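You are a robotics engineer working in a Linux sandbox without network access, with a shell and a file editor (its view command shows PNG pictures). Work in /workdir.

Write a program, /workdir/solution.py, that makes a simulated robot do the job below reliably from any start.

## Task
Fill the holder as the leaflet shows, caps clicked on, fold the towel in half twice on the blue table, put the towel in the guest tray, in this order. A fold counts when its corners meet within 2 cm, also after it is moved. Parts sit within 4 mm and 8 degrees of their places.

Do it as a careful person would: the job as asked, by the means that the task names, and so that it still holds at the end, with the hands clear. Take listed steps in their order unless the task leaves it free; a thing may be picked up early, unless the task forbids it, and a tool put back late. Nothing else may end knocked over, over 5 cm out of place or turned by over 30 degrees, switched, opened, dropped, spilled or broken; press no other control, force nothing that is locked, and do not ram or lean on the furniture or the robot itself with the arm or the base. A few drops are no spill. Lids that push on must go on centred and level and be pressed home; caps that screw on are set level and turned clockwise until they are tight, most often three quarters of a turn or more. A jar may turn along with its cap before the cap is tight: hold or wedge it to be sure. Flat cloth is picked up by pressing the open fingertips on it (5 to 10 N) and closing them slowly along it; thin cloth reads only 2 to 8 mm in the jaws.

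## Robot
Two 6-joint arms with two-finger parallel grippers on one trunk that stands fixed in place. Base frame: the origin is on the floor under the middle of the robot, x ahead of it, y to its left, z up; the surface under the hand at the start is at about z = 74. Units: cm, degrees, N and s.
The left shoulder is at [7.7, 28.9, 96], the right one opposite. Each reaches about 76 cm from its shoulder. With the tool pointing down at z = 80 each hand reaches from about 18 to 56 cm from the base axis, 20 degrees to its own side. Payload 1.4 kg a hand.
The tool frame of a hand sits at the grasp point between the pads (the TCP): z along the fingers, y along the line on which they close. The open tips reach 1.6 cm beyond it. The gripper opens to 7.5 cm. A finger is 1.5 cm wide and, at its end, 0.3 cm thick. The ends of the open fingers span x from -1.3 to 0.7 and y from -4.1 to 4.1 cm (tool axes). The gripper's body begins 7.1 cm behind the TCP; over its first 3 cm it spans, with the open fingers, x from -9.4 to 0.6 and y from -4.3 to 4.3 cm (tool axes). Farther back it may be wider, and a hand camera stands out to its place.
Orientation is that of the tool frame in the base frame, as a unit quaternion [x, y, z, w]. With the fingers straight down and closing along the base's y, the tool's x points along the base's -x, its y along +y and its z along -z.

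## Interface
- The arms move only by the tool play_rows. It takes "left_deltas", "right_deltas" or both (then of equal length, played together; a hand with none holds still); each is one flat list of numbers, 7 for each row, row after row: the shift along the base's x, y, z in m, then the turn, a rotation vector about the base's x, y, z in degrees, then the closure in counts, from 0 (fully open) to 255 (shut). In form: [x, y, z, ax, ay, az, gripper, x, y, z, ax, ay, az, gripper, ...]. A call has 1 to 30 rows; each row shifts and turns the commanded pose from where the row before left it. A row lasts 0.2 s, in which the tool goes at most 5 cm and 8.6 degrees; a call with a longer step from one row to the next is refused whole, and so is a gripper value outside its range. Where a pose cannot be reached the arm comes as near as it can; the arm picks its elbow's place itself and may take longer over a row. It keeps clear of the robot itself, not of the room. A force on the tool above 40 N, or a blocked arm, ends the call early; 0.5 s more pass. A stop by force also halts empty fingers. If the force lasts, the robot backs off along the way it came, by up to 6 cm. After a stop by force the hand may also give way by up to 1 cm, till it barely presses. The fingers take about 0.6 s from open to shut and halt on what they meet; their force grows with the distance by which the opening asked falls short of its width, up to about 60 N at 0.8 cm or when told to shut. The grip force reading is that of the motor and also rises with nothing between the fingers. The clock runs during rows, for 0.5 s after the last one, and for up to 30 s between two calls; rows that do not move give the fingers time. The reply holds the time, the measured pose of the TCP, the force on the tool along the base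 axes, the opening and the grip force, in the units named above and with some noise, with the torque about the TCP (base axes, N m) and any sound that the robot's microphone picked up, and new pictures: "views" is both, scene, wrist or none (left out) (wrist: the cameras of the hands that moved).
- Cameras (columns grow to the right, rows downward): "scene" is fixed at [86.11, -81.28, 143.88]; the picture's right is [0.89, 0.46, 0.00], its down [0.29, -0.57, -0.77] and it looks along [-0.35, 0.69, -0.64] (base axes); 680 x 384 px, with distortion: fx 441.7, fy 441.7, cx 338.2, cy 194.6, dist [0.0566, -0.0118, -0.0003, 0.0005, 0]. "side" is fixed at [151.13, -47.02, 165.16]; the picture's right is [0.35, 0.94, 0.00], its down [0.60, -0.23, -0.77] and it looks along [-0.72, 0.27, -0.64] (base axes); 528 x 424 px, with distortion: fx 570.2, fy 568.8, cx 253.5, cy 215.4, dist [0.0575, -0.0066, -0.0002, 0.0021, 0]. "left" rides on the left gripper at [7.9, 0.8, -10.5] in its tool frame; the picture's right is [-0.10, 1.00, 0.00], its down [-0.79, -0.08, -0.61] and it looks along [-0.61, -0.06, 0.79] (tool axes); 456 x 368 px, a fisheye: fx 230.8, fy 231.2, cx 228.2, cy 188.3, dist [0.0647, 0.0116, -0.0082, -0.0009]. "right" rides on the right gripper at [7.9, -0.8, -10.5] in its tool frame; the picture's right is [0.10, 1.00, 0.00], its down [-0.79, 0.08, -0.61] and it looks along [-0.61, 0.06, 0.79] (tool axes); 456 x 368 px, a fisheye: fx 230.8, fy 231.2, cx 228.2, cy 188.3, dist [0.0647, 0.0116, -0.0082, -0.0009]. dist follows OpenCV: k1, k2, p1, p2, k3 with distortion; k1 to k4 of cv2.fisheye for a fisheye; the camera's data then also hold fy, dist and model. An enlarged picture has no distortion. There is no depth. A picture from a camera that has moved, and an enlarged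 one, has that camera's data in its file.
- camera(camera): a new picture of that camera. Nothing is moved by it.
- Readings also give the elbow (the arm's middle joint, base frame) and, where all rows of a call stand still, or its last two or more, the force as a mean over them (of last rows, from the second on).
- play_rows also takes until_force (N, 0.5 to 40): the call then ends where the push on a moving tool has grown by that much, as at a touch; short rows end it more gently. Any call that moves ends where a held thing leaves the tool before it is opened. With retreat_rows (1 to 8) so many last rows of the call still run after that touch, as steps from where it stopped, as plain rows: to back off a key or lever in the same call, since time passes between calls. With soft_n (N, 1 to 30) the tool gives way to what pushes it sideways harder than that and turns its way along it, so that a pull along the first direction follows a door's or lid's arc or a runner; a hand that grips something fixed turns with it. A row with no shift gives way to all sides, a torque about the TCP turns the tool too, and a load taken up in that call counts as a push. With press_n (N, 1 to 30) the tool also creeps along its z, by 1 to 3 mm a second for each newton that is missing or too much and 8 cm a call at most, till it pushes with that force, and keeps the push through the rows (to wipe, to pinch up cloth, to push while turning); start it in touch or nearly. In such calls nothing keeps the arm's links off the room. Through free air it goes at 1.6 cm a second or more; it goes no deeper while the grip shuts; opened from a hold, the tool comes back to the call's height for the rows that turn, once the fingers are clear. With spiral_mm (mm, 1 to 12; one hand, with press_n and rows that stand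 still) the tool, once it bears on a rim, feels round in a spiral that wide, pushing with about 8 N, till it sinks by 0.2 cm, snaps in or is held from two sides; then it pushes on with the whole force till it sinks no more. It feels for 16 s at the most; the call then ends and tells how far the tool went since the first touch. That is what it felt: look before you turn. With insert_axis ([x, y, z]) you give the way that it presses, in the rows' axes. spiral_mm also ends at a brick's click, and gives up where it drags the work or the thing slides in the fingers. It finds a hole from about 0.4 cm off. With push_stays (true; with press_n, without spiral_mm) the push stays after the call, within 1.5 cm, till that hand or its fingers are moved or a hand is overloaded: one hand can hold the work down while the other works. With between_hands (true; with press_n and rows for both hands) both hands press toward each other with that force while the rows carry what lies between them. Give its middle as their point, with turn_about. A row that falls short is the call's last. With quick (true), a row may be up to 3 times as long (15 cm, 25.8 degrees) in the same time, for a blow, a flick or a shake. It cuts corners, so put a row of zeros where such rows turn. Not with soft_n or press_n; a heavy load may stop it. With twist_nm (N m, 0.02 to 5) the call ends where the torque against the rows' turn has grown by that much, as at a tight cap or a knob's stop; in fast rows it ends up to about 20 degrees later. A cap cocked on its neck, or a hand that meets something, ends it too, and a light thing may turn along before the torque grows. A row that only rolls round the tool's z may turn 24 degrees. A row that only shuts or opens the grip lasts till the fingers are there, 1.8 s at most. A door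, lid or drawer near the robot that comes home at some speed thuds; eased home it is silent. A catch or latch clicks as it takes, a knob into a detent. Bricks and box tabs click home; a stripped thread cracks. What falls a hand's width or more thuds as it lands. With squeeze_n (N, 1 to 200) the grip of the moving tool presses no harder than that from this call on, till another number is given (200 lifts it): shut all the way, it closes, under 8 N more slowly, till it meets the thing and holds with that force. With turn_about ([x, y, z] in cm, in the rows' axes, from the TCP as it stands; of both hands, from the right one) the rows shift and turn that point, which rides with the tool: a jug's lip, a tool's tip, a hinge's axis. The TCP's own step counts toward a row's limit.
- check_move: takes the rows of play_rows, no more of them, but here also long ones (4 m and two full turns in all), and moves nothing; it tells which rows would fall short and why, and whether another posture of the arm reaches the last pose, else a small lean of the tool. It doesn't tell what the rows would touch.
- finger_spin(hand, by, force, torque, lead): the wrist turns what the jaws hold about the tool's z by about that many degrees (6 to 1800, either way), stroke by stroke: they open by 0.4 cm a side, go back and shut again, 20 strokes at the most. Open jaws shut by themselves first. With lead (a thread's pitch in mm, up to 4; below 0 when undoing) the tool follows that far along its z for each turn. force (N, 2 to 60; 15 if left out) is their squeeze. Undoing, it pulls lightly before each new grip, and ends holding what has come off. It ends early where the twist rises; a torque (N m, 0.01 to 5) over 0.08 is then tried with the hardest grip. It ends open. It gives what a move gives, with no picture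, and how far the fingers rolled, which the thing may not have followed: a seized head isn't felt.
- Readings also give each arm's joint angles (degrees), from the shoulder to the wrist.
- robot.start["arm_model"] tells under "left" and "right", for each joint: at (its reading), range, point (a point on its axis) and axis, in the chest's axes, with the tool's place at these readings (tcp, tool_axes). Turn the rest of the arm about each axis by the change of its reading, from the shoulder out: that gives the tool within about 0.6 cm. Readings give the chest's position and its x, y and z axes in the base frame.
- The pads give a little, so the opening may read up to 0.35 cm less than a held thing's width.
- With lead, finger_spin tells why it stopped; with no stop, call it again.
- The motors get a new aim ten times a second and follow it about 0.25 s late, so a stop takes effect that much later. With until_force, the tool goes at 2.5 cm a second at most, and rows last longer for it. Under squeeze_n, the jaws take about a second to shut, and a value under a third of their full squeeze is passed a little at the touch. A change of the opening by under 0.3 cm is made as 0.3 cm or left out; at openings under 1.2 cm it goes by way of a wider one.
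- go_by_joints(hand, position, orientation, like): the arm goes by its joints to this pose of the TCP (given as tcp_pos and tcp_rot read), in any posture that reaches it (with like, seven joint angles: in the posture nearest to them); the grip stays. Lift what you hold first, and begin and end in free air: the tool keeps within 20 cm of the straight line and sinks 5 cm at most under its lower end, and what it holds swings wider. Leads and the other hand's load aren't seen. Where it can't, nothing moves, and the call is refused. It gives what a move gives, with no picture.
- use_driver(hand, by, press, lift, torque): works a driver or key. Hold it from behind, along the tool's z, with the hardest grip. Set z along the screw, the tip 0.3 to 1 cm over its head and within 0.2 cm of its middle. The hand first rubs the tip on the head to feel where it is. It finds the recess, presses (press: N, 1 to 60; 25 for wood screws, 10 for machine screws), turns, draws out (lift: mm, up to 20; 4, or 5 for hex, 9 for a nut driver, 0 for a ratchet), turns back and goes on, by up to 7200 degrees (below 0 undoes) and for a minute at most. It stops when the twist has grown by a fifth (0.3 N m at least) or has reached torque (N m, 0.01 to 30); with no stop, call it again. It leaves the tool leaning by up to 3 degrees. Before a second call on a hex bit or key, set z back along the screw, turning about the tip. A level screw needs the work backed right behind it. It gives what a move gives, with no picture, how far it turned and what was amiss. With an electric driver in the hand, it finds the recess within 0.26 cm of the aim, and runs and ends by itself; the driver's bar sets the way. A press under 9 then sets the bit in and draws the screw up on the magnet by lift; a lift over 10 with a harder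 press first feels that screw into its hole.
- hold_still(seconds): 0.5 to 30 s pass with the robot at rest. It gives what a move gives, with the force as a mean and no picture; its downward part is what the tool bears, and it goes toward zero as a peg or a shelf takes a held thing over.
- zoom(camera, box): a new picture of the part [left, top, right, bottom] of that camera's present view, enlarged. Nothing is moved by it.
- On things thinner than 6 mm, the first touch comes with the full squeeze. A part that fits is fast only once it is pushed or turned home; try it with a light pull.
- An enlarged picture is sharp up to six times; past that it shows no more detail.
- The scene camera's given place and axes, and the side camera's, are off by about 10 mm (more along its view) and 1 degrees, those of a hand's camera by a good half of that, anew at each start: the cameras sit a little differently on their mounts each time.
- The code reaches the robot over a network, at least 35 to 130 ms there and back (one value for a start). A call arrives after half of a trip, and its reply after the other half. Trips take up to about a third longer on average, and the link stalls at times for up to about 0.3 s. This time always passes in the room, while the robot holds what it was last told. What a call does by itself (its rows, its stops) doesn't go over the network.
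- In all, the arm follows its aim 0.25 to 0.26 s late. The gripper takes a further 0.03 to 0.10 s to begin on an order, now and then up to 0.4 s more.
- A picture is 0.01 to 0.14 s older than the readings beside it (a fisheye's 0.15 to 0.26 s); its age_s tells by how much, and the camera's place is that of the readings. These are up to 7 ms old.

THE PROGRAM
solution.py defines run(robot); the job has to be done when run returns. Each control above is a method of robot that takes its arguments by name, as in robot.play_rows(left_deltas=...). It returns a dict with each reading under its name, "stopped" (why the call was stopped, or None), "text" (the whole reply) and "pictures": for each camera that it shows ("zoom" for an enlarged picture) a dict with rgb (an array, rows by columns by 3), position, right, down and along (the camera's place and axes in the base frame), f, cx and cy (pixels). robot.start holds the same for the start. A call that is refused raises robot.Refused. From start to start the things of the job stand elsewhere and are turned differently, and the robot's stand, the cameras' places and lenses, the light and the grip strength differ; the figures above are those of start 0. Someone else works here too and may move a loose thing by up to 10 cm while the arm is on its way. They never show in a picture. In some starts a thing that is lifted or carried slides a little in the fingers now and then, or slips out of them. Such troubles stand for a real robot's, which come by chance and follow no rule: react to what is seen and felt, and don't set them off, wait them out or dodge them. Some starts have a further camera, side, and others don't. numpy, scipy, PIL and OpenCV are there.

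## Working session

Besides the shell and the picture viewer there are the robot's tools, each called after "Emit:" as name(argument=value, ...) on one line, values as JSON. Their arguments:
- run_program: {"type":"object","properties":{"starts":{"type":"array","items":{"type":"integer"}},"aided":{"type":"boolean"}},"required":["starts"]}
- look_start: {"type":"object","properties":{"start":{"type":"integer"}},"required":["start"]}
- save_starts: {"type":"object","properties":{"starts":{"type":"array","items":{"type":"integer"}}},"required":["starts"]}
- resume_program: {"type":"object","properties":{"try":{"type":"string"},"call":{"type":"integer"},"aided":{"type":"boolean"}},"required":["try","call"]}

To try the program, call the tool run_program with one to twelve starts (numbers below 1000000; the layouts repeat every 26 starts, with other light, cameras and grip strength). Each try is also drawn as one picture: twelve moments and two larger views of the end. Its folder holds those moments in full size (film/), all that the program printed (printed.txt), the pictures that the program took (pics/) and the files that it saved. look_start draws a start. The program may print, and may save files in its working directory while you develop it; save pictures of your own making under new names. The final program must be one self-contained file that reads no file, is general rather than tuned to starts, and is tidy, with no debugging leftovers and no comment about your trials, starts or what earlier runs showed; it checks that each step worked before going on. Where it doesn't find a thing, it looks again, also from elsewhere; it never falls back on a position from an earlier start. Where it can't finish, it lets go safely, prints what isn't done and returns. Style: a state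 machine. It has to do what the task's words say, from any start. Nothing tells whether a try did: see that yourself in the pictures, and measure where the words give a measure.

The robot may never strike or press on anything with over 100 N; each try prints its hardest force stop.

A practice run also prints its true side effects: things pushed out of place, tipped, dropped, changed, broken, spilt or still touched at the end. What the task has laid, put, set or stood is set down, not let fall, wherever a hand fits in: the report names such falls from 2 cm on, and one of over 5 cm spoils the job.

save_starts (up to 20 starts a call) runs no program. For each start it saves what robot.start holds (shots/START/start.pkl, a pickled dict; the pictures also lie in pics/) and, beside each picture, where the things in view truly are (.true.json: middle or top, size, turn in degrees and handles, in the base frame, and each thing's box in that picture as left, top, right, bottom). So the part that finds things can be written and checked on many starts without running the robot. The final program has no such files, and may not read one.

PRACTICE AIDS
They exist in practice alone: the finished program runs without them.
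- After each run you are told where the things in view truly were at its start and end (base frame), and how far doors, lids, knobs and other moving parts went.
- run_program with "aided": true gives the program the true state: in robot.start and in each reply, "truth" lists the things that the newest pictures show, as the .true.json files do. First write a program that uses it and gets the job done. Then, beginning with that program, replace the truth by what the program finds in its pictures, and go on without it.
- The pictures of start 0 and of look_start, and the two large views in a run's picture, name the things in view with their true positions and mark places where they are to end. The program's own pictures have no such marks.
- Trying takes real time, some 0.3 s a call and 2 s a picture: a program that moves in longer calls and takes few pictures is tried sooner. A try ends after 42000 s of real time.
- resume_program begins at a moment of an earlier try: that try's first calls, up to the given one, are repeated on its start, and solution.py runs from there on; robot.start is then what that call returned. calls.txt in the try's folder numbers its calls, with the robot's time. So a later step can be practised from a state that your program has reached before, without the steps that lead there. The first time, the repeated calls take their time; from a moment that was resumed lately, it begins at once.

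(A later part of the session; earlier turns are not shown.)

```bash
cd /workdir && cat src/a_geometry.py src/e_arm.py
```

```text
"""Fill the bottle holder, click the caps on, fold the towel twice and lay it in the guest tray.

The cameras calibrate the arms on the things that stand on the table; a state machine then works
through the job and looks after every step. Units: cm, degrees, N. Poses are 4 x 4 matrices.
"""
import re
from itertools import combinations, permutations, product

import cv2
import numpy as np
from scipy import ndimage
from scipy.spatial import cKDTree
from scipy.spatial.transform import Rotation

HANDS = ('left', 'right')
UP = np.array([0.0, 0.0, 1.0])
TABLE_Z = 74.0


class Trouble(Exception):
    """A step did not go as planned; the state machine decides what comes next."""


# ---------------------------------------------------------------------------------------------
# Geometry
# ---------------------------------------------------------------------------------------------

def norm(v):
    return np.linalg.norm(v, axis=-1)


def unit(v):
    return v / (norm(v)[..., None] + 1e-12)


def wrap(degrees):
    return (degrees + 180) % 360 - 180


def azimuth(v):
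    return np.degrees(np.arctan2(v[..., 1], v[..., 0]))


def level(degrees):
    """The level unit vector with this azimuth."""
    a = np.radians(degrees)
    return np.stack([np.cos(a), np.sin(a), 0 * a], -1)


def at_height(point, z):
    return np.array([point[0], point[1], z], float)


def shift(v):
    v = np.asarray(v, float)
    pose = np.tile(np.eye(4), v.shape[:-1] + (1, 1))
    pose[..., :3, 3] = v
    return pose


def turn(axis, degrees):
    """Rotation about x (0), y (1) or z (2); takes arrays of angles too."""
    a = np.radians(degrees)
    i, j = (axis + 1) % 3, (axis + 2) % 3
    pose = np.tile(np.eye(4), np.shape(a) + (1, 1))
    pose[..., i, i] = pose[..., j, j] = np.cos(a)
    pose[..., j, i] = np.sin(a)
    pose[..., i, j] = -np.sin(a)
    return pose


def twist(step):
    """Pose from a shift (first three numbers) and a rotation vector (last three)."""
    pose = shift(step[:3])
    pose[:3, :3] = Rotation.from_rotvec(step[3:], degrees=True).as_matrix()
    return pose


def difference(a, b):
    """Shift and rotation vector, along the base axes, that lead from pose a to pose b."""
    spin = Rotation.from_matrix(b[..., :3, :3] @ np.swapaxes(a[..., :3, :3], -1, -2))
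    return np.concatenate([b[..., :3, 3] - a[..., :3, 3], spin.as_rotvec(degrees=True)], -1)


def stepped(pose, step):
    """The pose, shifted and turned in place along the base axes."""
    moved = twist(step) @ pose
    moved[:3, 3] = pose[:3, 3] + step[:3]
    return moved


def between(a, b, shares):
    step = difference(a, b)
    return np.array([stepped(a, step * share) for share in shares])


def raised(pose, height):
    return shift(np.multiply.outer(height, UP)) @ pose


def carry(pose, points):
    return np.asarray(points, float) @ np.swapaxes(pose[..., :3, :3], -1, -2) + (
        pose[..., None, :3, 3] if pose.ndim > 2 else pose[:3, 3])


def place(pose):
    return pose[..., :3, 3]


def flat_pose(x, y, yaw, z=TABLE_Z):
    return shift([x, y, z]) @ turn(2, yaw)


def grid(*axes):
    return np.stack(np.meshgrid(*axes, indexing='ij'), -1).reshape(-1, len(axes)).astype(float)


inverse = np.linalg.inv
FINGERS_DOWN = np.diag([-1.0, 1.0, -1.0, 1.0])


def tool_pose(point, heading, tilt=0.0, roll=0.0):
    """Fingers down, then tilted so that they point toward the heading."""
    return shift(point) @ turn(2, heading) @ turn(1, -np.asarray(tilt)) @ turn(2, roll) @ FINGERS_DOWN


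class Linkage:
    """Kinematics of one arm: yaw, three pitches, a sideways swing and a roll."""

    AXES = (2, 1, 1, 1, 0, 2)
    OFFSETS = ((0, 0, 0), (2, 0, 0), (0, 0, 26.4), (24.5, 0, 6), (0, 0, -7.4), (0, 0, 0))
    TCP = np.array([4.4, 0, 16.63])
    # Mass (kg), the link that bears it and its place on that link.
    MASSES = ((1.2, 1, (0, 0, 13.2)), (0.9, 2, (12.2, 0, 3)), (0.45, 3, (0, 0, -3.7)),
              (0.4, 4, (0, 0, -3)), (0.55, 5, (-0.5, 0, -9)))
    STIFFNESS = np.radians([80, 80, 80, 10, 10, 10])

    def __init__(self, hand):
        self.side = 1 if hand == 'left' else -1
        self.base = np.array([6.0, 30.0 * self.side, 96.0])
        self.low = np.array([-160.5 - 12.5 * self.side, -88, -88, -178, -88, -118])
        self.high = np.array([160.5 - 12.5 * self.side, 118, 85, -2, 88, 118])

    def angles(self, reading):
        q, side = reading, self.side
        return np.array([-side * q[0], q[1], q[3] - 90, q[4] - 90, side * (q[5] - 90), side * q[6]])

    def links(self, angles):
        """Poses of the six links and of the tool."""
        pose, poses = shift(self.base), []
        for joint, (axis, offset) in enumerate(zip(self.AXES, self.OFFSETS)):
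            pose = pose @ shift(offset) @ turn(axis, angles[..., joint])
            poses.append(pose)
        return np.stack(poses + [pose @ FINGERS_DOWN @ shift(self.TCP)], -3)

    def tool(self, angles):
        return self.links(angles)[..., 6, :, :]

    def joint_axes(self, links):
        return np.stack([links[..., joint, :3, axis] for joint, axis in enumerate(self.AXES)], -2)

    def torques(self, angles):
        """What gravity asks of each joint, in N m."""
        links = self.links(angles)
        axes, total = self.joint_axes(links), np.zeros(angles.shape)
        for mass, link, point in self.MASSES:
            lever = place(links[..., link, :, :] @ shift(point))[..., None, :] - place(links)[..., :6, :]
            total += (np.cross(lever, -0.0981 * mass * UP) * axes).sum(-1) * (np.arange(6) <= link)
        return total

    def strain(self, angles, point, force):
        """How far the joints must be commanded past these angles to push on a point with this force."""
        links = self.links(angles)
        torques = (np.cross(point - place(links)[:6], force) * self.joint_axes(links)).sum(-1) / 100
        return torques / self.STIFFNESS

    def solve(self, pose):
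        """Joint angles for tool poses, and how many cm farther the arm could stretch."""
        wrist = place(pose @ shift(-self.TCP)) - self.base
        yaw = azimuth(wrist)
        m = turn(2, -yaw) @ pose @ FINGERS_DOWN
        swing = -np.arcsin(np.clip(m[..., 1, 2], -1, 1))
        pitch = np.arctan2(m[..., 0, 2], m[..., 2, 2])
        roll = np.arctan2(m[..., 1, 0], m[..., 1, 1])
        out = norm(wrist[..., :2]) - 2 + 7.4 * np.sin(pitch)
        high = wrist[..., 2] + 7.4 * np.cos(pitch)
        upper, fore = 26.4, np.hypot(24.5, 6)
        cosine = (out ** 2 + high ** 2 - upper ** 2 - fore ** 2) / (2 * upper * fore)
        bend = np.arccos(np.clip(cosine, -1, 1))
        shoulder = np.arctan2(out, high) - np.arctan2(fore * np.sin(bend), upper + fore * np.cos(bend))
        elbow = bend - np.pi / 2 + np.arctan2(6, 24.5)
        rest = np.degrees(np.stack([shoulder, elbow, pitch - shoulder - elbow, swing, roll], -1))
        return wrap(np.concatenate([np.asarray(yaw)[..., None], rest], -1)), upper + fore - np.hypot(out, high)

    def slack(self, angles):
        """Degrees left to the nearest joint limit."""
        return np.minimum(angles - self.low, self.high - angles).min(-1)


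# ---------------------------------------------------------------------------------------------
# Arms: shapes, routes and moves in true (calibrated) poses
# ---------------------------------------------------------------------------------------------

FULL_OPENING = 7.5
CEILING = TABLE_Z + 8.8
ROW_UNITS = np.array([100, 100, 100, 1, 1, 1])
# Degrees by which each joint's command must turn to take up the play that friction leaves.
PLAY = np.array([0.35, 0.7, 0.7, 0.7, 0.6, 0.6])
FELL_SHORT = re.compile(r'(left|right) hand out of reach\D*(\d+).*?short by ([\d.]+) cm and ([\d.]+) degrees')


def hand_balls(opening, side):
    """Balls (x, y, z, radius in tool axes) that fill the fingers, the gripper's body and the camera."""
    balls = [(8.6, 0.75 * side, -12, 1.6)] + [(x, 0, -12.2, 0.8) for x in (0, 2, 4, 6)]
    balls += [(-4.4, 0, z, 3.0) for z in (-11, -14, -17)]
    balls += [(x, y, -7.9, 1.4) for x in (-8.4, -5.8, -3.2, -0.7) for y in (-2.8, 0, 2.8)]
    for z, back in ((1.3, -0.5), (0.4, -1.4), (-0.7, -2.3), (-2, -3.2), (-3.6, -4.6), (-5.4, -8.6)):
        radius = max(0.3, 0.17 + 0.13 * (1.6 - z))
        for x in np.linspace(0.65 - radius, back + radius, int((0.65 - back) / 1.6) + 2):
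            balls += [(x, sign * (opening / 2 + radius), z, radius) for sign in (-1, 1)]
    return np.array(balls, float)


def closure_for(opening):
    return 255 * (1 - opening / FULL_OPENING)


def eased(count):
    """Shares of a way for so many rows, gentle at both ends."""
    share = np.arange(count + 1) / count
    return share + 0.6 * share * (1 - share) * (2 * share - 1)


class Link:
    """The connection to the robot, with its newest readings."""

    def __init__(self, robot):
        self.robot = robot
        self.readings = dict(robot.start)
        self.fixed_cameras = [camera for camera in ('side', 'scene') if camera in robot.start['pictures']]
        self.snaps = 0

    def call(self, control, **arguments):
        try:
            reply = getattr(self.robot, control)(**arguments)
        except self.robot.Refused as refusal:
            raise Trouble(f'{control} was refused: {refusal}') from refusal
        self.readings.update(reply)
        self.snaps += 'snap' in str(reply.get('heard'))
        return reply

    def picture(self, camera):
        return self.call('camera', camera=camera)['pictures'][camera]

    def play(self, rows, **options):
        """Plays rows for one arm or both, and goes on after one that falls a little short. Gives the last reply."""
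        start = shortfall = 0
        while True:
            parts = {arm: np.array(part[start:start + 30], float) for arm, part in rows.items()}
            reply = self.call('play_rows', **{f'{arm.hand}_deltas': part.ravel().tolist() for arm, part in parts.items()}, **options)
            short = {hand: (int(row), float(cm) + float(degrees) / 8) for hand, row, cm, degrees in FELL_SHORT.findall(reply['text'])}
            played = min([30] + [row for row, _ in short.values()])
            for arm, part in parts.items():
                arm.follow(part[:played], reply['stopped'] or '', arm.hand in short)
            start, shortfall = start + played, shortfall + sum(amount for _, amount in short.values())
            if shortfall > 3 and not reply['stopped']:
                return {**reply, 'stopped': 'the way is out of reach'}
            if reply['stopped'] or start >= max(map(len, rows.values())):
                return reply


class Arm:
    def __init__(self, hand, link, scene):
        self.hand, self.link, self.scene = hand, link, scene
        self.calibration = scene.calibration
        self.linkage = self.calibration.linkages[hand]
        self.home = tool_pose([20, 50 * self.linkage.side, 100], 55 * self.linkage.side, 15)
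        self.closure, self.misses = 0.0, 0
        self.drift = np.eye(4)
        self.command, self.lag, self.sense = self.read_pose, np.zeros(6), np.ones(6)
        self.load = self.grasp = self.other = None

    def reading(self, name):
        return self.link.readings[f'{self.hand}_{name}']

    @property
    def angles(self):
        return self.linkage.angles(self.reading('joint angles'))

    @property
    def gap(self):
        return self.reading('finger_gap')

    @property
    def read_pose(self):
        pose = shift(self.reading('tcp_pos'))
        pose[:3, :3] = Rotation.from_quat(self.reading('tcp_rot')).as_matrix()
        return pose

    @property
    def pose(self):
        """Where the tool truly is."""
        error = self.calibration.true_links(self.hand, self.angles)[6] @ inverse(self.linkage.tool(self.angles))
        return self.drift @ error @ self.read_pose

    def follow(self, rows, stopped, fell_short):
        """Keeps track of the commanded pose and closure through rows that have been played."""
        way = [self.command]
        for row in rows:
            way += [stepped(way[-1], row[:6] * ROW_UNITS * share) for share in (0.25, 0.5, 0.75, 1)]
        self.command, self.closure = way[-1], rows[-1, 6]
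        if "row's line" in stopped:
            self.command = min(way, key=lambda pose: norm(place(pose) - place(self.read_pose)))
        elif stopped or fell_short:
            self.command = self.read_pose

    def catch_up(self):
        """In free air the tool rests near its command; where it does not, the command was misjudged."""
        step = difference(self.command, self.read_pose)
        astray = norm(step[:3]) > 0.9 or norm(step[3:]) > 3
        if astray:
            self.command = self.read_pose
        return astray

    def heading_to(self, point):
        return azimuth(point - self.linkage.base)

    def reach(self, poses):
        """Joint readings for true poses, and the slack that they leave."""
        return self.calibration.angles_for(self.hand, inverse(self.drift) @ poses)

    def balls(self, angles, opening, loaded=True, as_read=False):
        """Centres and radii of balls that fill the arm, the hand and its load."""
        links = self.linkage.links(angles) if as_read else self.drift @ self.calibration.true_links(self.hand, angles)
        parts = [(1, np.array([[0, 0, 17, 4.8], [0, 0, 26.4, 8]])), (2, grid([0, 8, 16, 24], [0], [5], [3.8])),
                 (3, np.array([[0, 0, 0, 4], [5, 0, -7.4, 3.2]])), (6, hand_balls(opening, self.linkage.side))]
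        if loaded and self.load is not None:
            heights = (0.85,) if self.load.kind == CAP else (1.2, 3.5, 5.8)
            parts.append((6, np.c_[carry(self.grasp, np.outer(heights, UP)), np.full(len(heights), 1.7)]))
        centres = np.concatenate([carry(links[..., link, :, :], balls[:, :3]) for link, balls in parts], -2)
        return centres, np.concatenate([balls[:, 3] for _, balls in parts])

    def body_room(self, angles, opening, guard=0.9):
        """Clearance from the robot's body, truly and as the robot's own guard reckons it."""
        centres, radii = self.balls(angles, opening)
        guarded = body_gap(self.balls(angles, opening, as_read=True)[0]) - guard
        between_fingers = body_gap(place(self.linkage.tool(angles))) - 1.2 - guard
        return np.minimum((np.minimum(body_gap(centres), guarded) - radii).min(-1), between_fingers)

    def room(self, angles):
        """Clearance in transit: above all loose things, and away from the leaflet and the robot."""
        centres, radii = self.balls(angles, self.gap)
        theirs, their_radii = self.other.balls(self.other.angles, self.other.gap)
        theirs, their_radii = theirs[their_radii > 1.3], their_radii[their_radii > 1.3]
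        gap = np.minimum(centres[..., 2] - CEILING, self.scene.gap(centres, self.scene.things) - 1)
        gap = np.minimum(gap, (norm(centres[..., None, :] - theirs) - their_radii).min(-1) - 2)
        return np.minimum((gap - radii).min(-1), self.body_room(angles, self.gap))

    def route(self, goal):
        """Joint waypoints from here to the goal angles that keep clear of everything."""
        start, shares = self.angles, np.linspace(0, 1, 13)[:, None]
        needed = min(0.8, *(self.room(np.array([start, goal])) - 0.4))
        if self.room(start + (goal - start) * shares).min() >= needed:
            return [start, goal]
        middle = self.calibration.true_links(self.hand, (start + goal) / 2)[6]
        heading, vias = self.heading_to(place(middle)), []
        for out, up, tilt in grid([0, -8, 8, -16, 16], [0, 4, 8, 14, 20], [0, 15, 35]):
            via, slack = self.reach(stepped(middle, np.r_[level(heading) * out + UP * up, level(heading - 90) * tilt]))
            if slack > 1:
                vias.append(via)
        for via in sorted(vias, key=lambda via: norm(via - start) + norm(via - goal)):
            if self.room(np.r_[start + (via - start) * shares, via + (goal - via) * shares]).min() >= needed:
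                return [start, via, goal]
        raise Trouble(f'the {self.hand} arm has no free route')

    def rows(self, read_poses, opening=None):
        """Rows that lead through these poses (as read); the fingers go to the opening on the way."""
        steps = difference(read_poses[:-1], read_poses[1:]) / ROW_UNITS
        closure = self.closure if opening is None else closure_for(opening)
        return np.c_[steps, np.full(len(steps), closure)]

    @staticmethod
    def row_count(read_poses, speed):
        """How many rows a finely sampled way needs at this speed (cm a row)."""
        steps = difference(read_poses[:-1], read_poses[1:])
        longest = np.maximum(norm(steps[:, :3]) / min(speed, 4.6), norm(steps[:, 3:]) / 8).max()
        return int(np.ceil(1.32 * longest * len(steps) + 1e-6))

    def play(self, rows, **options):
        """Plays rows; a stop that was not asked for is trouble."""
        reply = self.link.play({self: rows}, **options)
        stopped = reply['stopped'] or ''
        if stopped and ('left the tool' in stopped or 'until_force' not in options):
            raise Trouble(f'the {self.hand} arm stopped: {stopped}')
        return reply

    def travel(self, goal, opening=None):
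        """Goes through free air to a pose above the loose things."""
        self.drift = np.eye(4)
        angles, slack = self.reach(goal)
        if slack < -1:
            raise Trouble(f'the {self.hand} arm cannot reach that pose')
        self.lag = np.zeros(6)
        self.catch_up()
        self.pass_through(np.array(self.route(angles)), opening)
        if self.catch_up():
            self.line(goal)

    def pass_through(self, waypoints, opening):
        way = np.r_[0, np.cumsum(norm(np.diff(waypoints, axis=0)) + 1e-6)]
        ahead = difference(self.linkage.tool(waypoints[0]), self.command)

        def poses(shares):
            angles = np.stack([np.interp(shares * way[-1], way, joint) for joint in waypoints.T], -1)
            return np.array([stepped(pose, ahead * (1 - share)) for pose, share in zip(self.linkage.tool(angles), shares)])

        self.play(self.rows(poses(eased(self.row_count(poses(np.linspace(0, 1, 41)), 4.6))), opening))

    def aim_for(self, goal):
        """The joint angles to command for a true pose, given the lag that friction was seen to leave."""
        angles, slack = self.reach(goal)
        if np.min(slack) < -4:
            raise Trouble(f'the {self.hand} arm cannot reach that pose')
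        return angles + self.lag

    def leg(self, start, end, speed):
        return between(start, end, eased(self.row_count(np.array([start, end]), speed)))[1:]

    def line_rows(self, goal, speed=2.5, opening=None):
        poses = self.leg(self.command, self.linkage.tool(self.aim_for(goal)), speed)
        return self.rows(np.concatenate([[self.command], poses]), opening)

    def line(self, goal, speed=2.5, opening=None, **options):
        return self.play(self.line_rows(goal, speed, opening), **options)

    def pass_by(self, goals):
        """Goes through true poses that lie close together, one to a row."""
        return self.play(self.rows(np.concatenate([[self.command], self.linkage.tool(self.aim_for(np.array(goals)))])))

    def approach(self, goal, speed=2.0):
        """Comes down to a pose with each joint turning its usual way at the end, so that its lag repeats."""
        now, angles = self.linkage.solve(self.command)[0], self.aim_for(goal)
        if not self.lag.any():
            self.sense = np.sign(angles - self.aim_for(raised(goal, 1.0)))
            self.sense[[0, 4, 5]] = 1, -1, 1
        via, end = self.linkage.tool(np.array([angles - self.sense * np.maximum(self.sense * (angles - now), PLAY), angles]))
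        self.play(self.rows(np.concatenate([[self.command], self.leg(self.command, via, 2), [via], self.leg(via, end, speed)])))
        if norm(self.miss(goal)) > 1.6:
            raise Trouble(f'something holds the {self.hand} arm back')
        self.lag = angles - self.reach(self.pose)[0]

    def miss(self, goal):
        return place(self.pose) - place(goal)

    def bearing(self, goal, point, force):
        """The command at which the tool, in this true pose, bears down on one of its points with a force."""
        angles = self.aim_for(goal)
        return self.linkage.tool(angles + self.linkage.strain(angles, carry(self.linkage.tool(angles), point), -force * UP))

    def push(self, start, point, forces):
        """From the command `start`, at which it just touches, the tool bears down on a point with these forces."""
        angles = self.linkage.solve(start)[0]
        strain = self.linkage.strain(angles, carry(start @ inverse(self.pose), point), -UP)
        count = self.row_count(self.linkage.tool(angles + np.outer(np.linspace(*forces, 5), strain)), 1.2)
        poses = self.linkage.tool(angles + np.outer(np.linspace(*forces, count + 1), strain))
        return self.play(self.rows(np.concatenate([[self.command], poses[1:]])))

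    def grip(self, opening, rows=1, **options):
        closures = np.linspace(self.closure, closure_for(opening), rows + 1)[1:]
        return self.play(np.c_[np.zeros((rows, 6)), closures], **options)

    def lifted(self, pose, opening, loaded=True):
        """The pose straight above this one at which hand and load are over the loose things."""
        balls = hand_balls(opening, self.linkage.side)
        lowest = (carry(pose, balls[:, :3])[..., 2] - balls[:, 3]).min(-1)
        if loaded and self.load is not None:
            lowest = np.minimum(lowest, place(pose @ self.grasp)[..., 2] - 0.5)
        return raised(pose, np.maximum(CEILING + 1.0 - lowest, 0))

    def rise(self, speed=2.5):
        """Straight up out of the work, as far as needed and as far as the arm can; but first away from the robot's beam."""
        pose = self.pose
        way = between(pose, self.lifted(pose, self.gap), np.linspace(0, 1, 11))
        way = way[:max(1, np.argmin(np.r_[self.reach(way)[1] > -2, False]))]
        room = self.body_room(self.reach(way)[0], self.gap).min()
        if room < -0.4:
            way = shift((0.5 - room) * unit(place(pose) - place(pose).clip((0, -35, 0), (8, 35, 200)))) @ way
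            self.line(way[0], speed)
        if norm(place(way[-1]) - place(pose)) > 0.5:
            self.line(way[-1], speed)

    @property
    def parked(self):
        return norm(self.miss(self.home)) < 4

    def park(self):
        if not self.parked:
            self.rise()
            self.travel(self.home)

    def look(self):
        """Takes a picture with the hand's camera and lets the scene take it in."""
        calibration = self.calibration
        view = self.scene.view(self.hand, self.link.picture(self.hand), self.angles)
        self.drift = np.eye(4)
        if self.gap > FULL_OPENING - 0.05:
            calibration.add_fingertips(view, self.read_pose)
        covers = [] if self.load is None else hulls_of(view, shape_of(self.load.kind), self.pose @ self.grasp)
        view.seen = self.scene.observe(view, covers)
        calibration.aim(view)
        drift = twist(calibration.values[calibration.blocks[self.hand][calibration.DRIFT]])
        self.drift = view.pose @ drift @ inverse(view.pose)
        return view


def unknown_scene(link):
    """A scene of which nothing is known yet, and the two arms in it."""
    scene = Scene()
    left, right = arms = [Arm(hand, link, scene) for hand in HANDS]
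    left.other, right.other = right, left
    return scene, arms
```

```bash
cd /workdir && cat src/d_scene.py
```

```text
# ---------------------------------------------------------------------------------------------
# The scene: what stands where
# ---------------------------------------------------------------------------------------------

HOLDER_HALF = np.array([14.3, 3.0])
HOLDER_TOP = TABLE_Z + 2.4
SEAT_Z = TABLE_Z + 0.8
HOLES = np.outer(np.arange(-2, 3) * 5.6, [1, 0, 0])
PALE = {WHITE: 1.0, OTHER: 1.0}
PLATE = np.r_[grid([-13.8, -8.4, -2.8, 2.8, 8.4, 13.8], [-2.4, -1.2, 0, 1.2, 2.4])]
HOLDER_PLAN = [((HOLES[k] + CIRCLE[::3] * 1.9)[:, :2], {**dict.fromkeys(RING_COLOURS[k], 0.05), k: 0.12})
               for k in BOTTLES]
HOLDER_PLAN += [(PLATE, {WHITE: 0.25, OTHER: 0.25, TABLE: -0.15}),
                (np.r_[grid(np.arange(-12, 13, 3), [-5.5, 5.5]), grid([-16.5, 16.5], [-2, 0, 2])],
                 {TABLE: 0.15, YELLOW: 0.1, WHITE: -0.1})]

TRAY_HALF = np.array([10.0, 13.5])
TRAY_Z = TABLE_Z + 1.6
TRAY_FLOOR = 0.5
TRAY_RIM = np.r_[grid([-1, 1], np.linspace(-0.8, 0.8, 7)), grid(np.linspace(-0.8, 0.8, 7), [-1, 1])]
TRAY_PLAN = [(np.concatenate([TRAY_RIM * (TRAY_HALF - inward) for inward in (0.2, 0.9, 2)]),
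              {BROWN: 0.5, ORANGE: 0.5, TABLE: -0.5}),
             (np.concatenate([TRAY_RIM * (TRAY_HALF + outward) for outward in (0.6, 1.3, 2, 2.8)]),
              {BROWN: -0.3, ORANGE: -0.3, TABLE: 0.4, YELLOW: 0.2})]
# The leaflet leans back from its foot, which lies along its own x.
LEAFLET_PLAN = [(grid(np.linspace(-19, 19, 14), [1, 2]), {WHITE: 0.3, OTHER: 0.2, TABLE: -0.3}),
                (grid([-19.8, 19.8], [0.6, 1.2]), {WHITE: 0.2, OTHER: 0.15, TABLE: -0.2}),
                (grid(np.linspace(-19, 19, 14), [-0.8]), {TABLE: 0.3}),
                (grid([-22.2, 22.2], [0.6, 1.2]), {TABLE: 0.2})]
# The table lies on the +y side of its near edge.
EDGE_PLAN = [(grid(np.linspace(-30, 30, 21), [0.7, 2]), {TABLE: 0.5}),
             (grid(np.linspace(-30, 30, 21), [-0.7, -2]), {TABLE: -0.5, WHITE: 0.5, OTHER: 0.5})]


def box_gap(pose, low, high, points):
    """Signed distance of points from a box given in the axes of a pose."""
    local = carry(inverse(pose), points)
    beyond = np.maximum(np.subtract(low, local), np.subtract(local, high))
    return norm(np.maximum(beyond, 0)) + np.minimum(beyond.max(-1), 0)


def post_gap(centre, radius, top, points):
    aside, above = norm(points[..., :2] - centre[:2]) - radius, points[..., 2] - top
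    return np.hypot(np.maximum(aside, 0), np.maximum(above, 0)) + np.minimum(np.maximum(aside, above), 0)


def leaflet_gap(pose, points, half_width=21.0):
    before_face = carry(inverse(pose), points) @ [0, -0.9, 0.43]
    return np.maximum(box_gap(pose, (-half_width, 0, -5), (half_width, 19.5, 26.5), points), before_face)


def body_gap(points):
    """Distance of points from the robot's beam, its mast and the feet of its arms."""
    gap = box_gap(np.eye(4), (-9, -43.3, 78), (16.3, 43.3, 86.2), points)
    for centre, radius, top in (((0, 0), 4.5, 200), ((6.5, 30), 5.4, 103), ((6.5, -30), 5.4, 103)):
        gap = np.minimum(gap, post_gap(np.array(centre), radius, top, points))
    return gap


class Thing:
    """A bottle or a cap that rests on the table or, once seated, stands in the holder."""

    def __init__(self, kind, mark, support, attitude):
        self.kind, self.mark, self.support, self.attitude = kind, mark, support, attitude
        self.seated = self.capped = False
        self.failures = self.checks = self.votes = 0

    @property
    def known(self):
        """Whether it has been seen well enough to be gripped; a fallen cap or shaker must have shown an end."""
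        return self.support > 1.2 and (self.votes > 0 or self.attitude != 90 or self.kind not in (CAP, PURPLE))

    @property
    def z(self):
        return SEAT_Z if self.seated else TABLE_Z

    @property
    def local(self):
        """Its pose in the axes of its landmark."""
        return resting(self.kind, UP * self.z, 0, self.attitude)

    @property
    def offset(self):
        """The point of its landmark by which it is followed."""
        return carry(self.local, 6.2 * UP if self.seated else middle_of(self.kind))

    @property
    def size(self):
        """Radius and height of a post that encloses it."""
        if self.attitude == 90:
            return (1.5, 2.5) if self.kind == CAP else (3.8, 3.2)
        return (1.25, 1.7) if self.kind == CAP else (1.6, 8.0 if self.capped else 7.2)

    @property
    def shape(self):
        if not self.seated:
            return shape_of(self.kind)
        body = (((1.6, 3.8),) + (SHAKER if self.kind == PURPLE else BODY)[2:], (self.kind,), 4.0)
        top = (tuple((r, z + 6.2) for r, z in LID) if self.capped else NECK, (WHITE,), -1)
        return [body] if self.kind == PURPLE else [body, top]


class Scene:
    """Keeps track of the holder, the bottles and the caps in every picture that is taken."""

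    def __init__(self):
        self.calibration = Calibration()
        self.things = []
        self.holder_mark = None
        self.holder_support = 0.0
        self.blues = {}
        self.table = self.leaflet = self.tray = None
        self.heap = np.zeros((0, 3))
        self.cells = grid(np.arange(0, 85, 2.5), np.arange(-55, 85, 2.5), [TABLE_Z])
        self.searched = np.zeros(len(self.cells), bool)
        self.sought, self.last_known = BOTTLES + (CAP,), {}

    @property
    def holder(self):
        return self.calibration.landmark(self.holder_mark)

    def hole(self, kind):
        return at_height(carry(self.holder, HOLES[kind]), SEAT_Z)

    def foot(self, thing):
        return at_height(self.calibration.values[thing.mark], thing.z)

    def heading(self, thing):
        return self.calibration.values[thing.mark][2]

    def pose(self, thing):
        return self.calibration.landmark(thing.mark, 0) @ thing.local

    def loose(self, kind):
        """The things of a kind that rest on the table and have been seen well, best first."""
        things = [thing for thing in self.things if thing.kind == kind and not thing.seated and thing.known]
        return sorted(things, key=lambda thing: -thing.support)[:4 if kind == CAP else 1]

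    def seated(self, kind):
        return next((thing for thing in self.things if thing.kind == kind and thing.seated), None)

    def add(self, kind, foot, support, sigma=30.0, heading=0.0, attitude=0):
        if attitude == -90:
            heading, attitude = heading + 180, 90
        self.things.append(Thing(kind, self.calibration.add_landmark(*foot[:2], heading, sigma, 10), support, attitude))
        return self.things[-1]

    def renew(self, thing, foot, sigma):
        thing.mark = self.calibration.add_landmark(*foot[:2], self.heading(thing), sigma, 10)

    def reverse(self, thing):
        """The thing's ends have been mistaken for each other."""
        if thing.attitude == 90:
            thing.mark = self.calibration.add_landmark(*self.foot(thing)[:2], self.heading(thing) + 180, 0.3, 8)
        else:
            thing.attitude = 180 - thing.attitude
        thing.votes = 1

    def renew_holder(self, plan=None, sigma=0.25):
        """From now on the holder, with all that is in it, may stand a little (or quite) elsewhere."""
        old = self.holder
        plan = self.calibration.values[self.holder_mark] if plan is None else plan
        self.holder_mark = self.calibration.add_landmark(*plan, sigma, 4 * sigma)
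        for thing in self.things:
            if thing.seated:
                self.renew(thing, carry(self.holder @ inverse(old), self.foot(thing)), sigma)

    def fixture_gap(self, points, hollow=False):
        """Distance from the holder, the leaflet and the tray; of a hollow tray only the rim counts."""
        if self.holder_mark is None:
            return np.full(np.shape(points)[:-1], 99.0)
        gap = box_gap(self.holder, np.r_[-HOLDER_HALF, -5], np.r_[HOLDER_HALF, 2.4], points)
        if self.tray is not None:
            tray = box_gap(self.tray, np.r_[-TRAY_HALF, -5], np.r_[TRAY_HALF, 2.8], points)
            gap = np.minimum(gap, np.hypot(tray.clip(0), self.within_tray(points).clip(0)) if hollow else tray)
        if self.leaflet is not None:
            gap = np.minimum(gap, leaflet_gap(self.leaflet, points))
        return gap

    def within_tray(self, points):
        """How far points lie in from the tray's rim."""
        return (TRAY_HALF - 0.6 - abs(carry(inverse(self.tray), points)[..., :2])).min(-1)

    def gap(self, points, skip=(), hollow=False):
        """Distance from everything on the table but the towel; an unseen leaflet is taken to be wide and near."""
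        gap = self.fixture_gap(points, hollow)
        if self.leaflet is None and self.holder_mark is not None:
            gap = np.minimum(gap, leaflet_gap(self.holder @ shift([0, 4, 0]), points, 36.0))
        for thing in self.things:
            if thing not in skip and thing.support > 0.45:
                radius, height = thing.size
                gap = np.minimum(gap, post_gap(self.foot(thing), radius, thing.z + height, points))
        return gap

    def heap_gap(self, points):
        """Distance of points from the crumpled towel."""
        if not len(self.heap):
            return np.full(np.shape(points)[:-1], 99.0)
        return cKDTree(self.heap).query(points, distance_upper_bound=8)[0].clip(0, 8) - 0.8

    def inset(self, points):
        """How far points lie in from the table's near edge."""
        return carry(inverse(self.table), points)[..., 1]

    def find_fixtures(self, views):
        """Finds the table's near edge, the leaflet, the tray and the crumpled towel in these pictures."""
        for view in views:
            self.calibration.aim(view)
        holder, yaw = self.holder, self.calibration.values[self.holder_mark][2]
        plan, score = match_plan(views, TABLE_Z, EDGE_PLAN, carry(holder, [0, -32, 0]), 10, yaw + np.arange(-30, 31, 1.5))
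        if score > 0.6:
            self.table = flat_pose(*plan)
        plan, score = match_plan(views, TABLE_Z, LEAFLET_PLAN, carry(holder, [0, 12, 0]), 20, yaw + np.arange(-20, 21, 2))
        if score > 0.55:
            self.leaflet = flat_pose(*plan)
        self.find_tray(views, carry(holder, [25, -10, 0]), 30)
        self.find_heap(views)

    def find_heap(self, views):
        cells = carry(self.holder, grid(np.arange(-55, 40, 1.5), np.arange(-36, 12, 1.5), np.arange(0.5, 9, 1.5)))
        labels = np.array([view.label_at(cells) for view in views])
        seen, yellow = (labels < DARK).sum(0), (labels == YELLOW).sum(0)
        self.heap = cells[(yellow >= np.maximum(2, 0.6 * seen)) & ((labels == TABLE).sum(0) <= 0.08 * seen)]

    def find_tray(self, views, around, reach):
        plan, _ = match_plan(views, TRAY_Z, TRAY_PLAN, around, reach, np.arange(-90, 90, 5), 0.8)
        plan, score = match_plan(views, TRAY_Z, TRAY_PLAN, plan, 2, plan[2] + np.arange(-5, 6), 0.3)
        if score > 0.3:
            self.tray = flat_pose(*plan)
        return score > 0.3

    def tray_moved(self, views):
        """Where bare table shows in the tray's place, the tray is looked for anew."""
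        rim = carry(self.tray, np.c_[TRAY_RIM * (TRAY_HALF - 1.8), np.full(len(TRAY_RIM), TRAY_Z - TABLE_Z)])
        moved = max(np.sum(view.label_at(rim) == TABLE) for view in views) > 3
        return moved and self.find_tray(views, place(self.tray), 14)

    def view(self, camera, picture, angles=None):
        view = View(picture, self.blues.get(camera))
        self.blues.setdefault(camera, view.blue)
        self.calibration.add_shot(camera, view, angles)
        return view

    def observe(self, view, covers=()):
        """Takes in a picture. The covers are outlines of what the hands hold."""
        sightings = [sighting for kind in self.sought for sighting in detect(view, kind, kind in self.last_known)
                     if not any(inside(hull, sighting.pixel[None], 2)[0] for hull in covers)]
        self.lock_on(view, sightings)
        seen = self.track(view, covers)
        if self.holder_mark is None or self.holder_gone(view):
            self.search_holder(view)
        for thing in seen:
            if thing.votes < 0 and not thing.seated:
                self.reverse(thing)
        self.forget_missing(view, seen)
        self.add_new(view, sightings)
        if view.camera in HANDS:
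            near = norm(self.cells - view.eye) < 42
            self.searched |= near & (view.label_at(self.cells) == TABLE) & (view.label_at(self.cells + UP) == TABLE)
        return seen

    def lose(self, thing, point):
        """A thing is no longer where it was."""
        if thing in self.things:
            self.things.remove(thing)
        self.search_anew(thing.kind, point)

    def search_anew(self, kind, point):
        self.last_known[kind] = at_height(point, TABLE_Z)
        self.searched &= norm(self.cells - self.last_known[kind]) > 22

    def place_to_search(self, kind):
        """A doubtful sighting of a missing thing, else the nearest part of the table not yet seen bare."""
        for thing in self.things:
            if thing.kind == kind and not thing.seated and not thing.known and thing.checks < 1 + 2 * thing.support:
                thing.checks += 1
                return self.foot(thing) + middle_of(kind)
        usual = carry(self.holder, [-18, -16, 0])
        cells = self.cells + UP
        free = ~self.searched & (self.inset(cells) > 1) & (self.gap(cells) > 1) & (self.heap_gap(cells) > 0.5)
        free &= (carry(inverse(self.holder), cells)[:, 1] < 25) & (body_gap(cells + 7 * UP) > -4)
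        if not free.any():
            return None
        crowd = np.array([len(near) for near in cKDTree(cells[free]).query_ball_point(cells[free], 6)])
        best = cells[free][np.argmin(norm(cells[free] - self.last_known.get(kind, usual)) - 0.5 * crowd)]
        self.searched |= norm(cells - best) < 4
        return best

    def sigma(self, view, mark, offset):
        return np.sqrt(np.trace(self.calibration.doubt(view, mark, offset)))

    def unmistakable(self, view, thing):
        """Caps are all alike: they can be told apart only where the camera's pose is well known."""
        return thing.kind != CAP or self.sigma(view, thing.mark, thing.offset) < 1.0

    def candidates(self, view, sighting):
        """The known things that a sighting could be."""
        ray, matches = view.ray(sighting.pixel), []
        for thing in self.things:
            if thing.kind == sighting.kind and thing.attitude % 180 == sighting.attitude:
                line = carry(self.pose(thing), middle_of(thing.kind)) - view.eye
                miss = line - ray * norm(line)
                doubt = self.calibration.doubt(view, thing.mark, thing.offset) + 0.3 ** 2 * np.eye(3)
                if miss @ np.linalg.solve(doubt, miss) < 14:
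                    matches.append(thing)
        return matches

    def lock_on(self, view, sightings):
        """While the camera's pose is in doubt, bottles, holder and caps settle it roughly in turn."""
        calibration, count = self.calibration, len(self.calibration.bearings)
        for kinds in (BOTTLES, (), (CAP,)):
            before = len(calibration.bearings)
            for sighting in sightings:
                matches = self.candidates(view, sighting) if sighting.kind in kinds else []
                for thing in matches if len(matches) == 1 else []:
                    if not thing.seated and self.sigma(view, thing.mark, thing.offset) > 0.25 and self.unmistakable(view, thing):
                        spread = 3 * sighting.quality * np.eye(2)
                        calibration.add_bearing(view, thing.mark, thing.offset, sighting.point(view), spread)
            if not kinds and self.holder_mark is not None:
                self.lock_on_holder(view)
            if len(calibration.bearings) > before:
                calibration.solve(4)
                calibration.aim(view)
        del calibration.bearings[count:]

    def lock_on_holder(self, view):
        sigma = self.sigma(view, self.holder_mark, UP * HOLDER_TOP)
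        if sigma > 0.25:
            x, y, yaw = self.calibration.values[self.holder_mark]
            reach, swing = min(2 + 4 * sigma, 14), min(8 + 2 * round(sigma), 18)
            plan, score = match_plan([view], HOLDER_TOP, HOLDER_PLAN, (x, y), reach, yaw + np.arange(-swing, swing + 1, 2), 0.35)
            if score > 0.55:
                for hole in HOLES[::4]:
                    self.calibration.add_bearing(view, self.holder_mark, hole + UP * HOLDER_TOP,
                                                 carry(flat_pose(*plan, HOLDER_TOP), hole), np.eye(2))

    def fit_things(self, view, covers):
        hulls = {thing: hulls_of(view, thing.shape, self.pose(thing))
                 for thing in self.things if thing.support > 1.2}
        fits = []
        for thing in self.things:
            foot = self.foot(thing)
            in_view = view.label_at(at_height(foot, thing.offset[2])) != UNSEEN and norm(foot - view.eye) > 5
            if not in_view or not self.unmistakable(view, thing):
                continue
            nearer = [hull for other in hulls if norm(self.foot(other) - view.eye) < norm(foot - view.eye)
                      for hull in hulls[other]]
            pose, quality, spread = spot(view, thing.shape, self.pose(thing), 0.6, nearer + list(covers))
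            firmness = np.linalg.eigvalsh(spread)[0]
            if firmness > 2.5 and quality > (0.3 if thing.seated else 0.36 if firmness > 5.5 else 0.6):
                thing.votes = min(thing.votes + end_vote(view, thing.kind, pose), 2)
                for along in (-2, 2) if thing.attitude == 90 else (0,):
                    offset = thing.offset + (along, 0, 0)
                    fits.append((thing, offset, carry(pose @ inverse(thing.local), offset), spread))
        if self.holder_mark is not None:
            covers = list(covers) + [hull for parts in hulls.values() for hull in parts]
            for kind in BOTTLES:
                centre = at_height(self.hole(kind), HOLDER_TOP)
                if view.scale(centre) * unit(view.eye - centre)[2] > 2.2:
                    pose, quality, spread = spot(view, [(RING, RING_COLOURS[kind], -1)], shift(centre), 0.6, covers)
                    if quality > 0.65 and np.linalg.eigvalsh(spread)[0] > 3:
                        fits.append((None, HOLES[kind] + UP * HOLDER_TOP, place(pose), spread))
        return fits

    def track(self, view, covers):
        """Fits each known outline where it is expected. What has shifted gets a new landmark."""
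        calibration, count = self.calibration, len(self.calibration.bearings)
        fits = [(thing, offset, view.project(point), spread)
                for thing, offset, point, spread in self.fit_things(view, covers)]
        for second_go in (False, True):
            del calibration.bearings[count:]
            for thing, offset, pixel, spread in fits:
                mark = thing.mark if thing else self.holder_mark
                point = view.eye + view.ray(pixel) * norm(carry(calibration.landmark(mark, 0), offset) - view.eye)
                calibration.add_bearing(view, mark, offset, point, spread)
            calibration.solve()
            calibration.aim(view)
            if second_go or not self.renew_shifted(view, fits):
                break
        seen = list(dict.fromkeys(fit[0] for fit in fits if fit[0]))
        for thing in seen:
            thing.support += 0.8
        self.holder_support += sum(fit[0] is None for fit in fits)
        return seen

    def renew_shifted(self, view, fits):
        rings_off, renewed = [], False
        for thing, offset, pixel, spread in fits:
            point = carry(self.calibration.landmark(thing.mark if thing else self.holder_mark, 0), offset)
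            off = norm(view.project(point) - pixel) > 1.5 + 0.22 * view.scale(point)
            if thing is None:
                rings_off.append(off)
            elif thing.seated and norm(self.foot(thing) - self.hole(thing.kind)) > 0.7:
                self.renew(thing, self.hole(thing.kind), 0.2)
                renewed = True
            elif off and np.linalg.eigvalsh(spread)[0] > 8:
                self.renew(thing, self.foot(thing), 0.25 if thing.seated else 1.0)
                renewed = True
        if sum(rings_off) > max(1, len(rings_off) / 2):
            self.renew_holder(sigma=1.0)
            renewed = True
        return renewed

    def share(self, view, thing, colours):
        """How much of a thing's core shows these colours."""
        core = solid(shape_of(thing.kind)[0][0]) * 0.6 + middle_of(thing.kind) * 0.4
        return np.isin(view.label_at(carry(self.pose(thing), core)), colours).mean()

    def shows(self, view, thing):
        return thing in view.seen or self.share(view, thing, shape_of(thing.kind)[0][1]) > 0.9

    def absent(self, views, bottle):
        """Whether the pictures show the place of a seated bottle's shoulder without its colour."""
        foot = self.foot(bottle)
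        labels = np.array([view.label_at(foot + 5.6 * UP + 1.3 * CIRCLE) for view in views])
        return np.sum(labels < DARK) > 30 and np.sum(labels == bottle.kind) < 3

    def forget_missing(self, view, seen):
        for thing in list(self.things):
            if thing not in seen and not thing.seated:
                bare = self.share(view, thing, TABLE) > 0.6 and self.sigma(view, thing.mark, thing.offset) < 1.0
                if bare and thing.support > 1.2:
                    self.lose(thing, self.foot(thing))
                elif bare or (thing.support < 1.2 and self.fixture_gap(self.foot(thing) + UP) < 0):
                    self.things.remove(thing)

    def add_new(self, view, sightings):
        for sighting in sightings:
            kind, point = sighting.kind, sighting.point(view)
            rivals = [thing for thing in self.things if kind in (CAP, thing.kind)
                      and (thing.support > 1.2 or thing.kind != kind or thing.attitude == sighting.attitude)]
            hulls = [hull for thing in rivals for hull in hulls_of(view, thing.shape, self.pose(thing))]
            if self.holder_mark is not None:
                corners = grid(*np.outer(HOLDER_HALF, [-1, 1]), [0, 2.4])
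                hulls.append(view.hull(carry(self.holder, corners)))
            if self.candidates(view, sighting) or any(inside(hull, sighting.pixel[None])[0] for hull in hulls):
                continue
            if self.leaflet is not None and leaflet_gap(self.leaflet, np.linspace(point, view.eye, 40)).min() < 0:
                continue
            thing = self.add(kind, point, sighting.quality, 30.0, sighting.heading, sighting.attitude)
            self.calibration.add_bearing(view, thing.mark, thing.offset, point, sighting.spread * sighting.quality)
        self.calibration.solve(1)

    def holder_gone(self, view):
        labels = view.label(view.project(carry(self.holder, np.c_[PLATE * (1, 0.6), np.full(len(PLATE), 2.4)])))
        return np.sum(labels == TABLE) > 6 and self.sigma(view, self.holder_mark, UP * HOLDER_TOP) < 0.7

    def search_holder(self, view):
        if self.holder_mark is None or self.holder_support < 4:
            plan, _ = match_plan([view], HOLDER_TOP, HOLDER_PLAN, (52, 5), 36, np.arange(-180, 180, 4), 0.5)
        else:
            x, y, yaw = self.calibration.values[self.holder_mark]
            plan, _ = match_plan([view], HOLDER_TOP, HOLDER_PLAN, (x, y), 14, yaw + np.arange(-48, 49, 4), 0.5)
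        plan, score = match_plan([view], HOLDER_TOP, HOLDER_PLAN, plan, 1.5, plan[2] + np.arange(-3, 3.5, 1), 0.2)
        if score < 0.6:
            return
        if self.holder_mark is None:
            self.holder_mark = self.calibration.add_landmark(*plan)
        else:
            self.renew_holder(plan, 1.0)
        for hole in HOLES[::4]:
            self.calibration.add_bearing(view, self.holder_mark, hole + UP * HOLDER_TOP,
                                         carry(flat_pose(*plan, HOLDER_TOP), hole), 0.5 * np.eye(2))
        self.calibration.solve()
```

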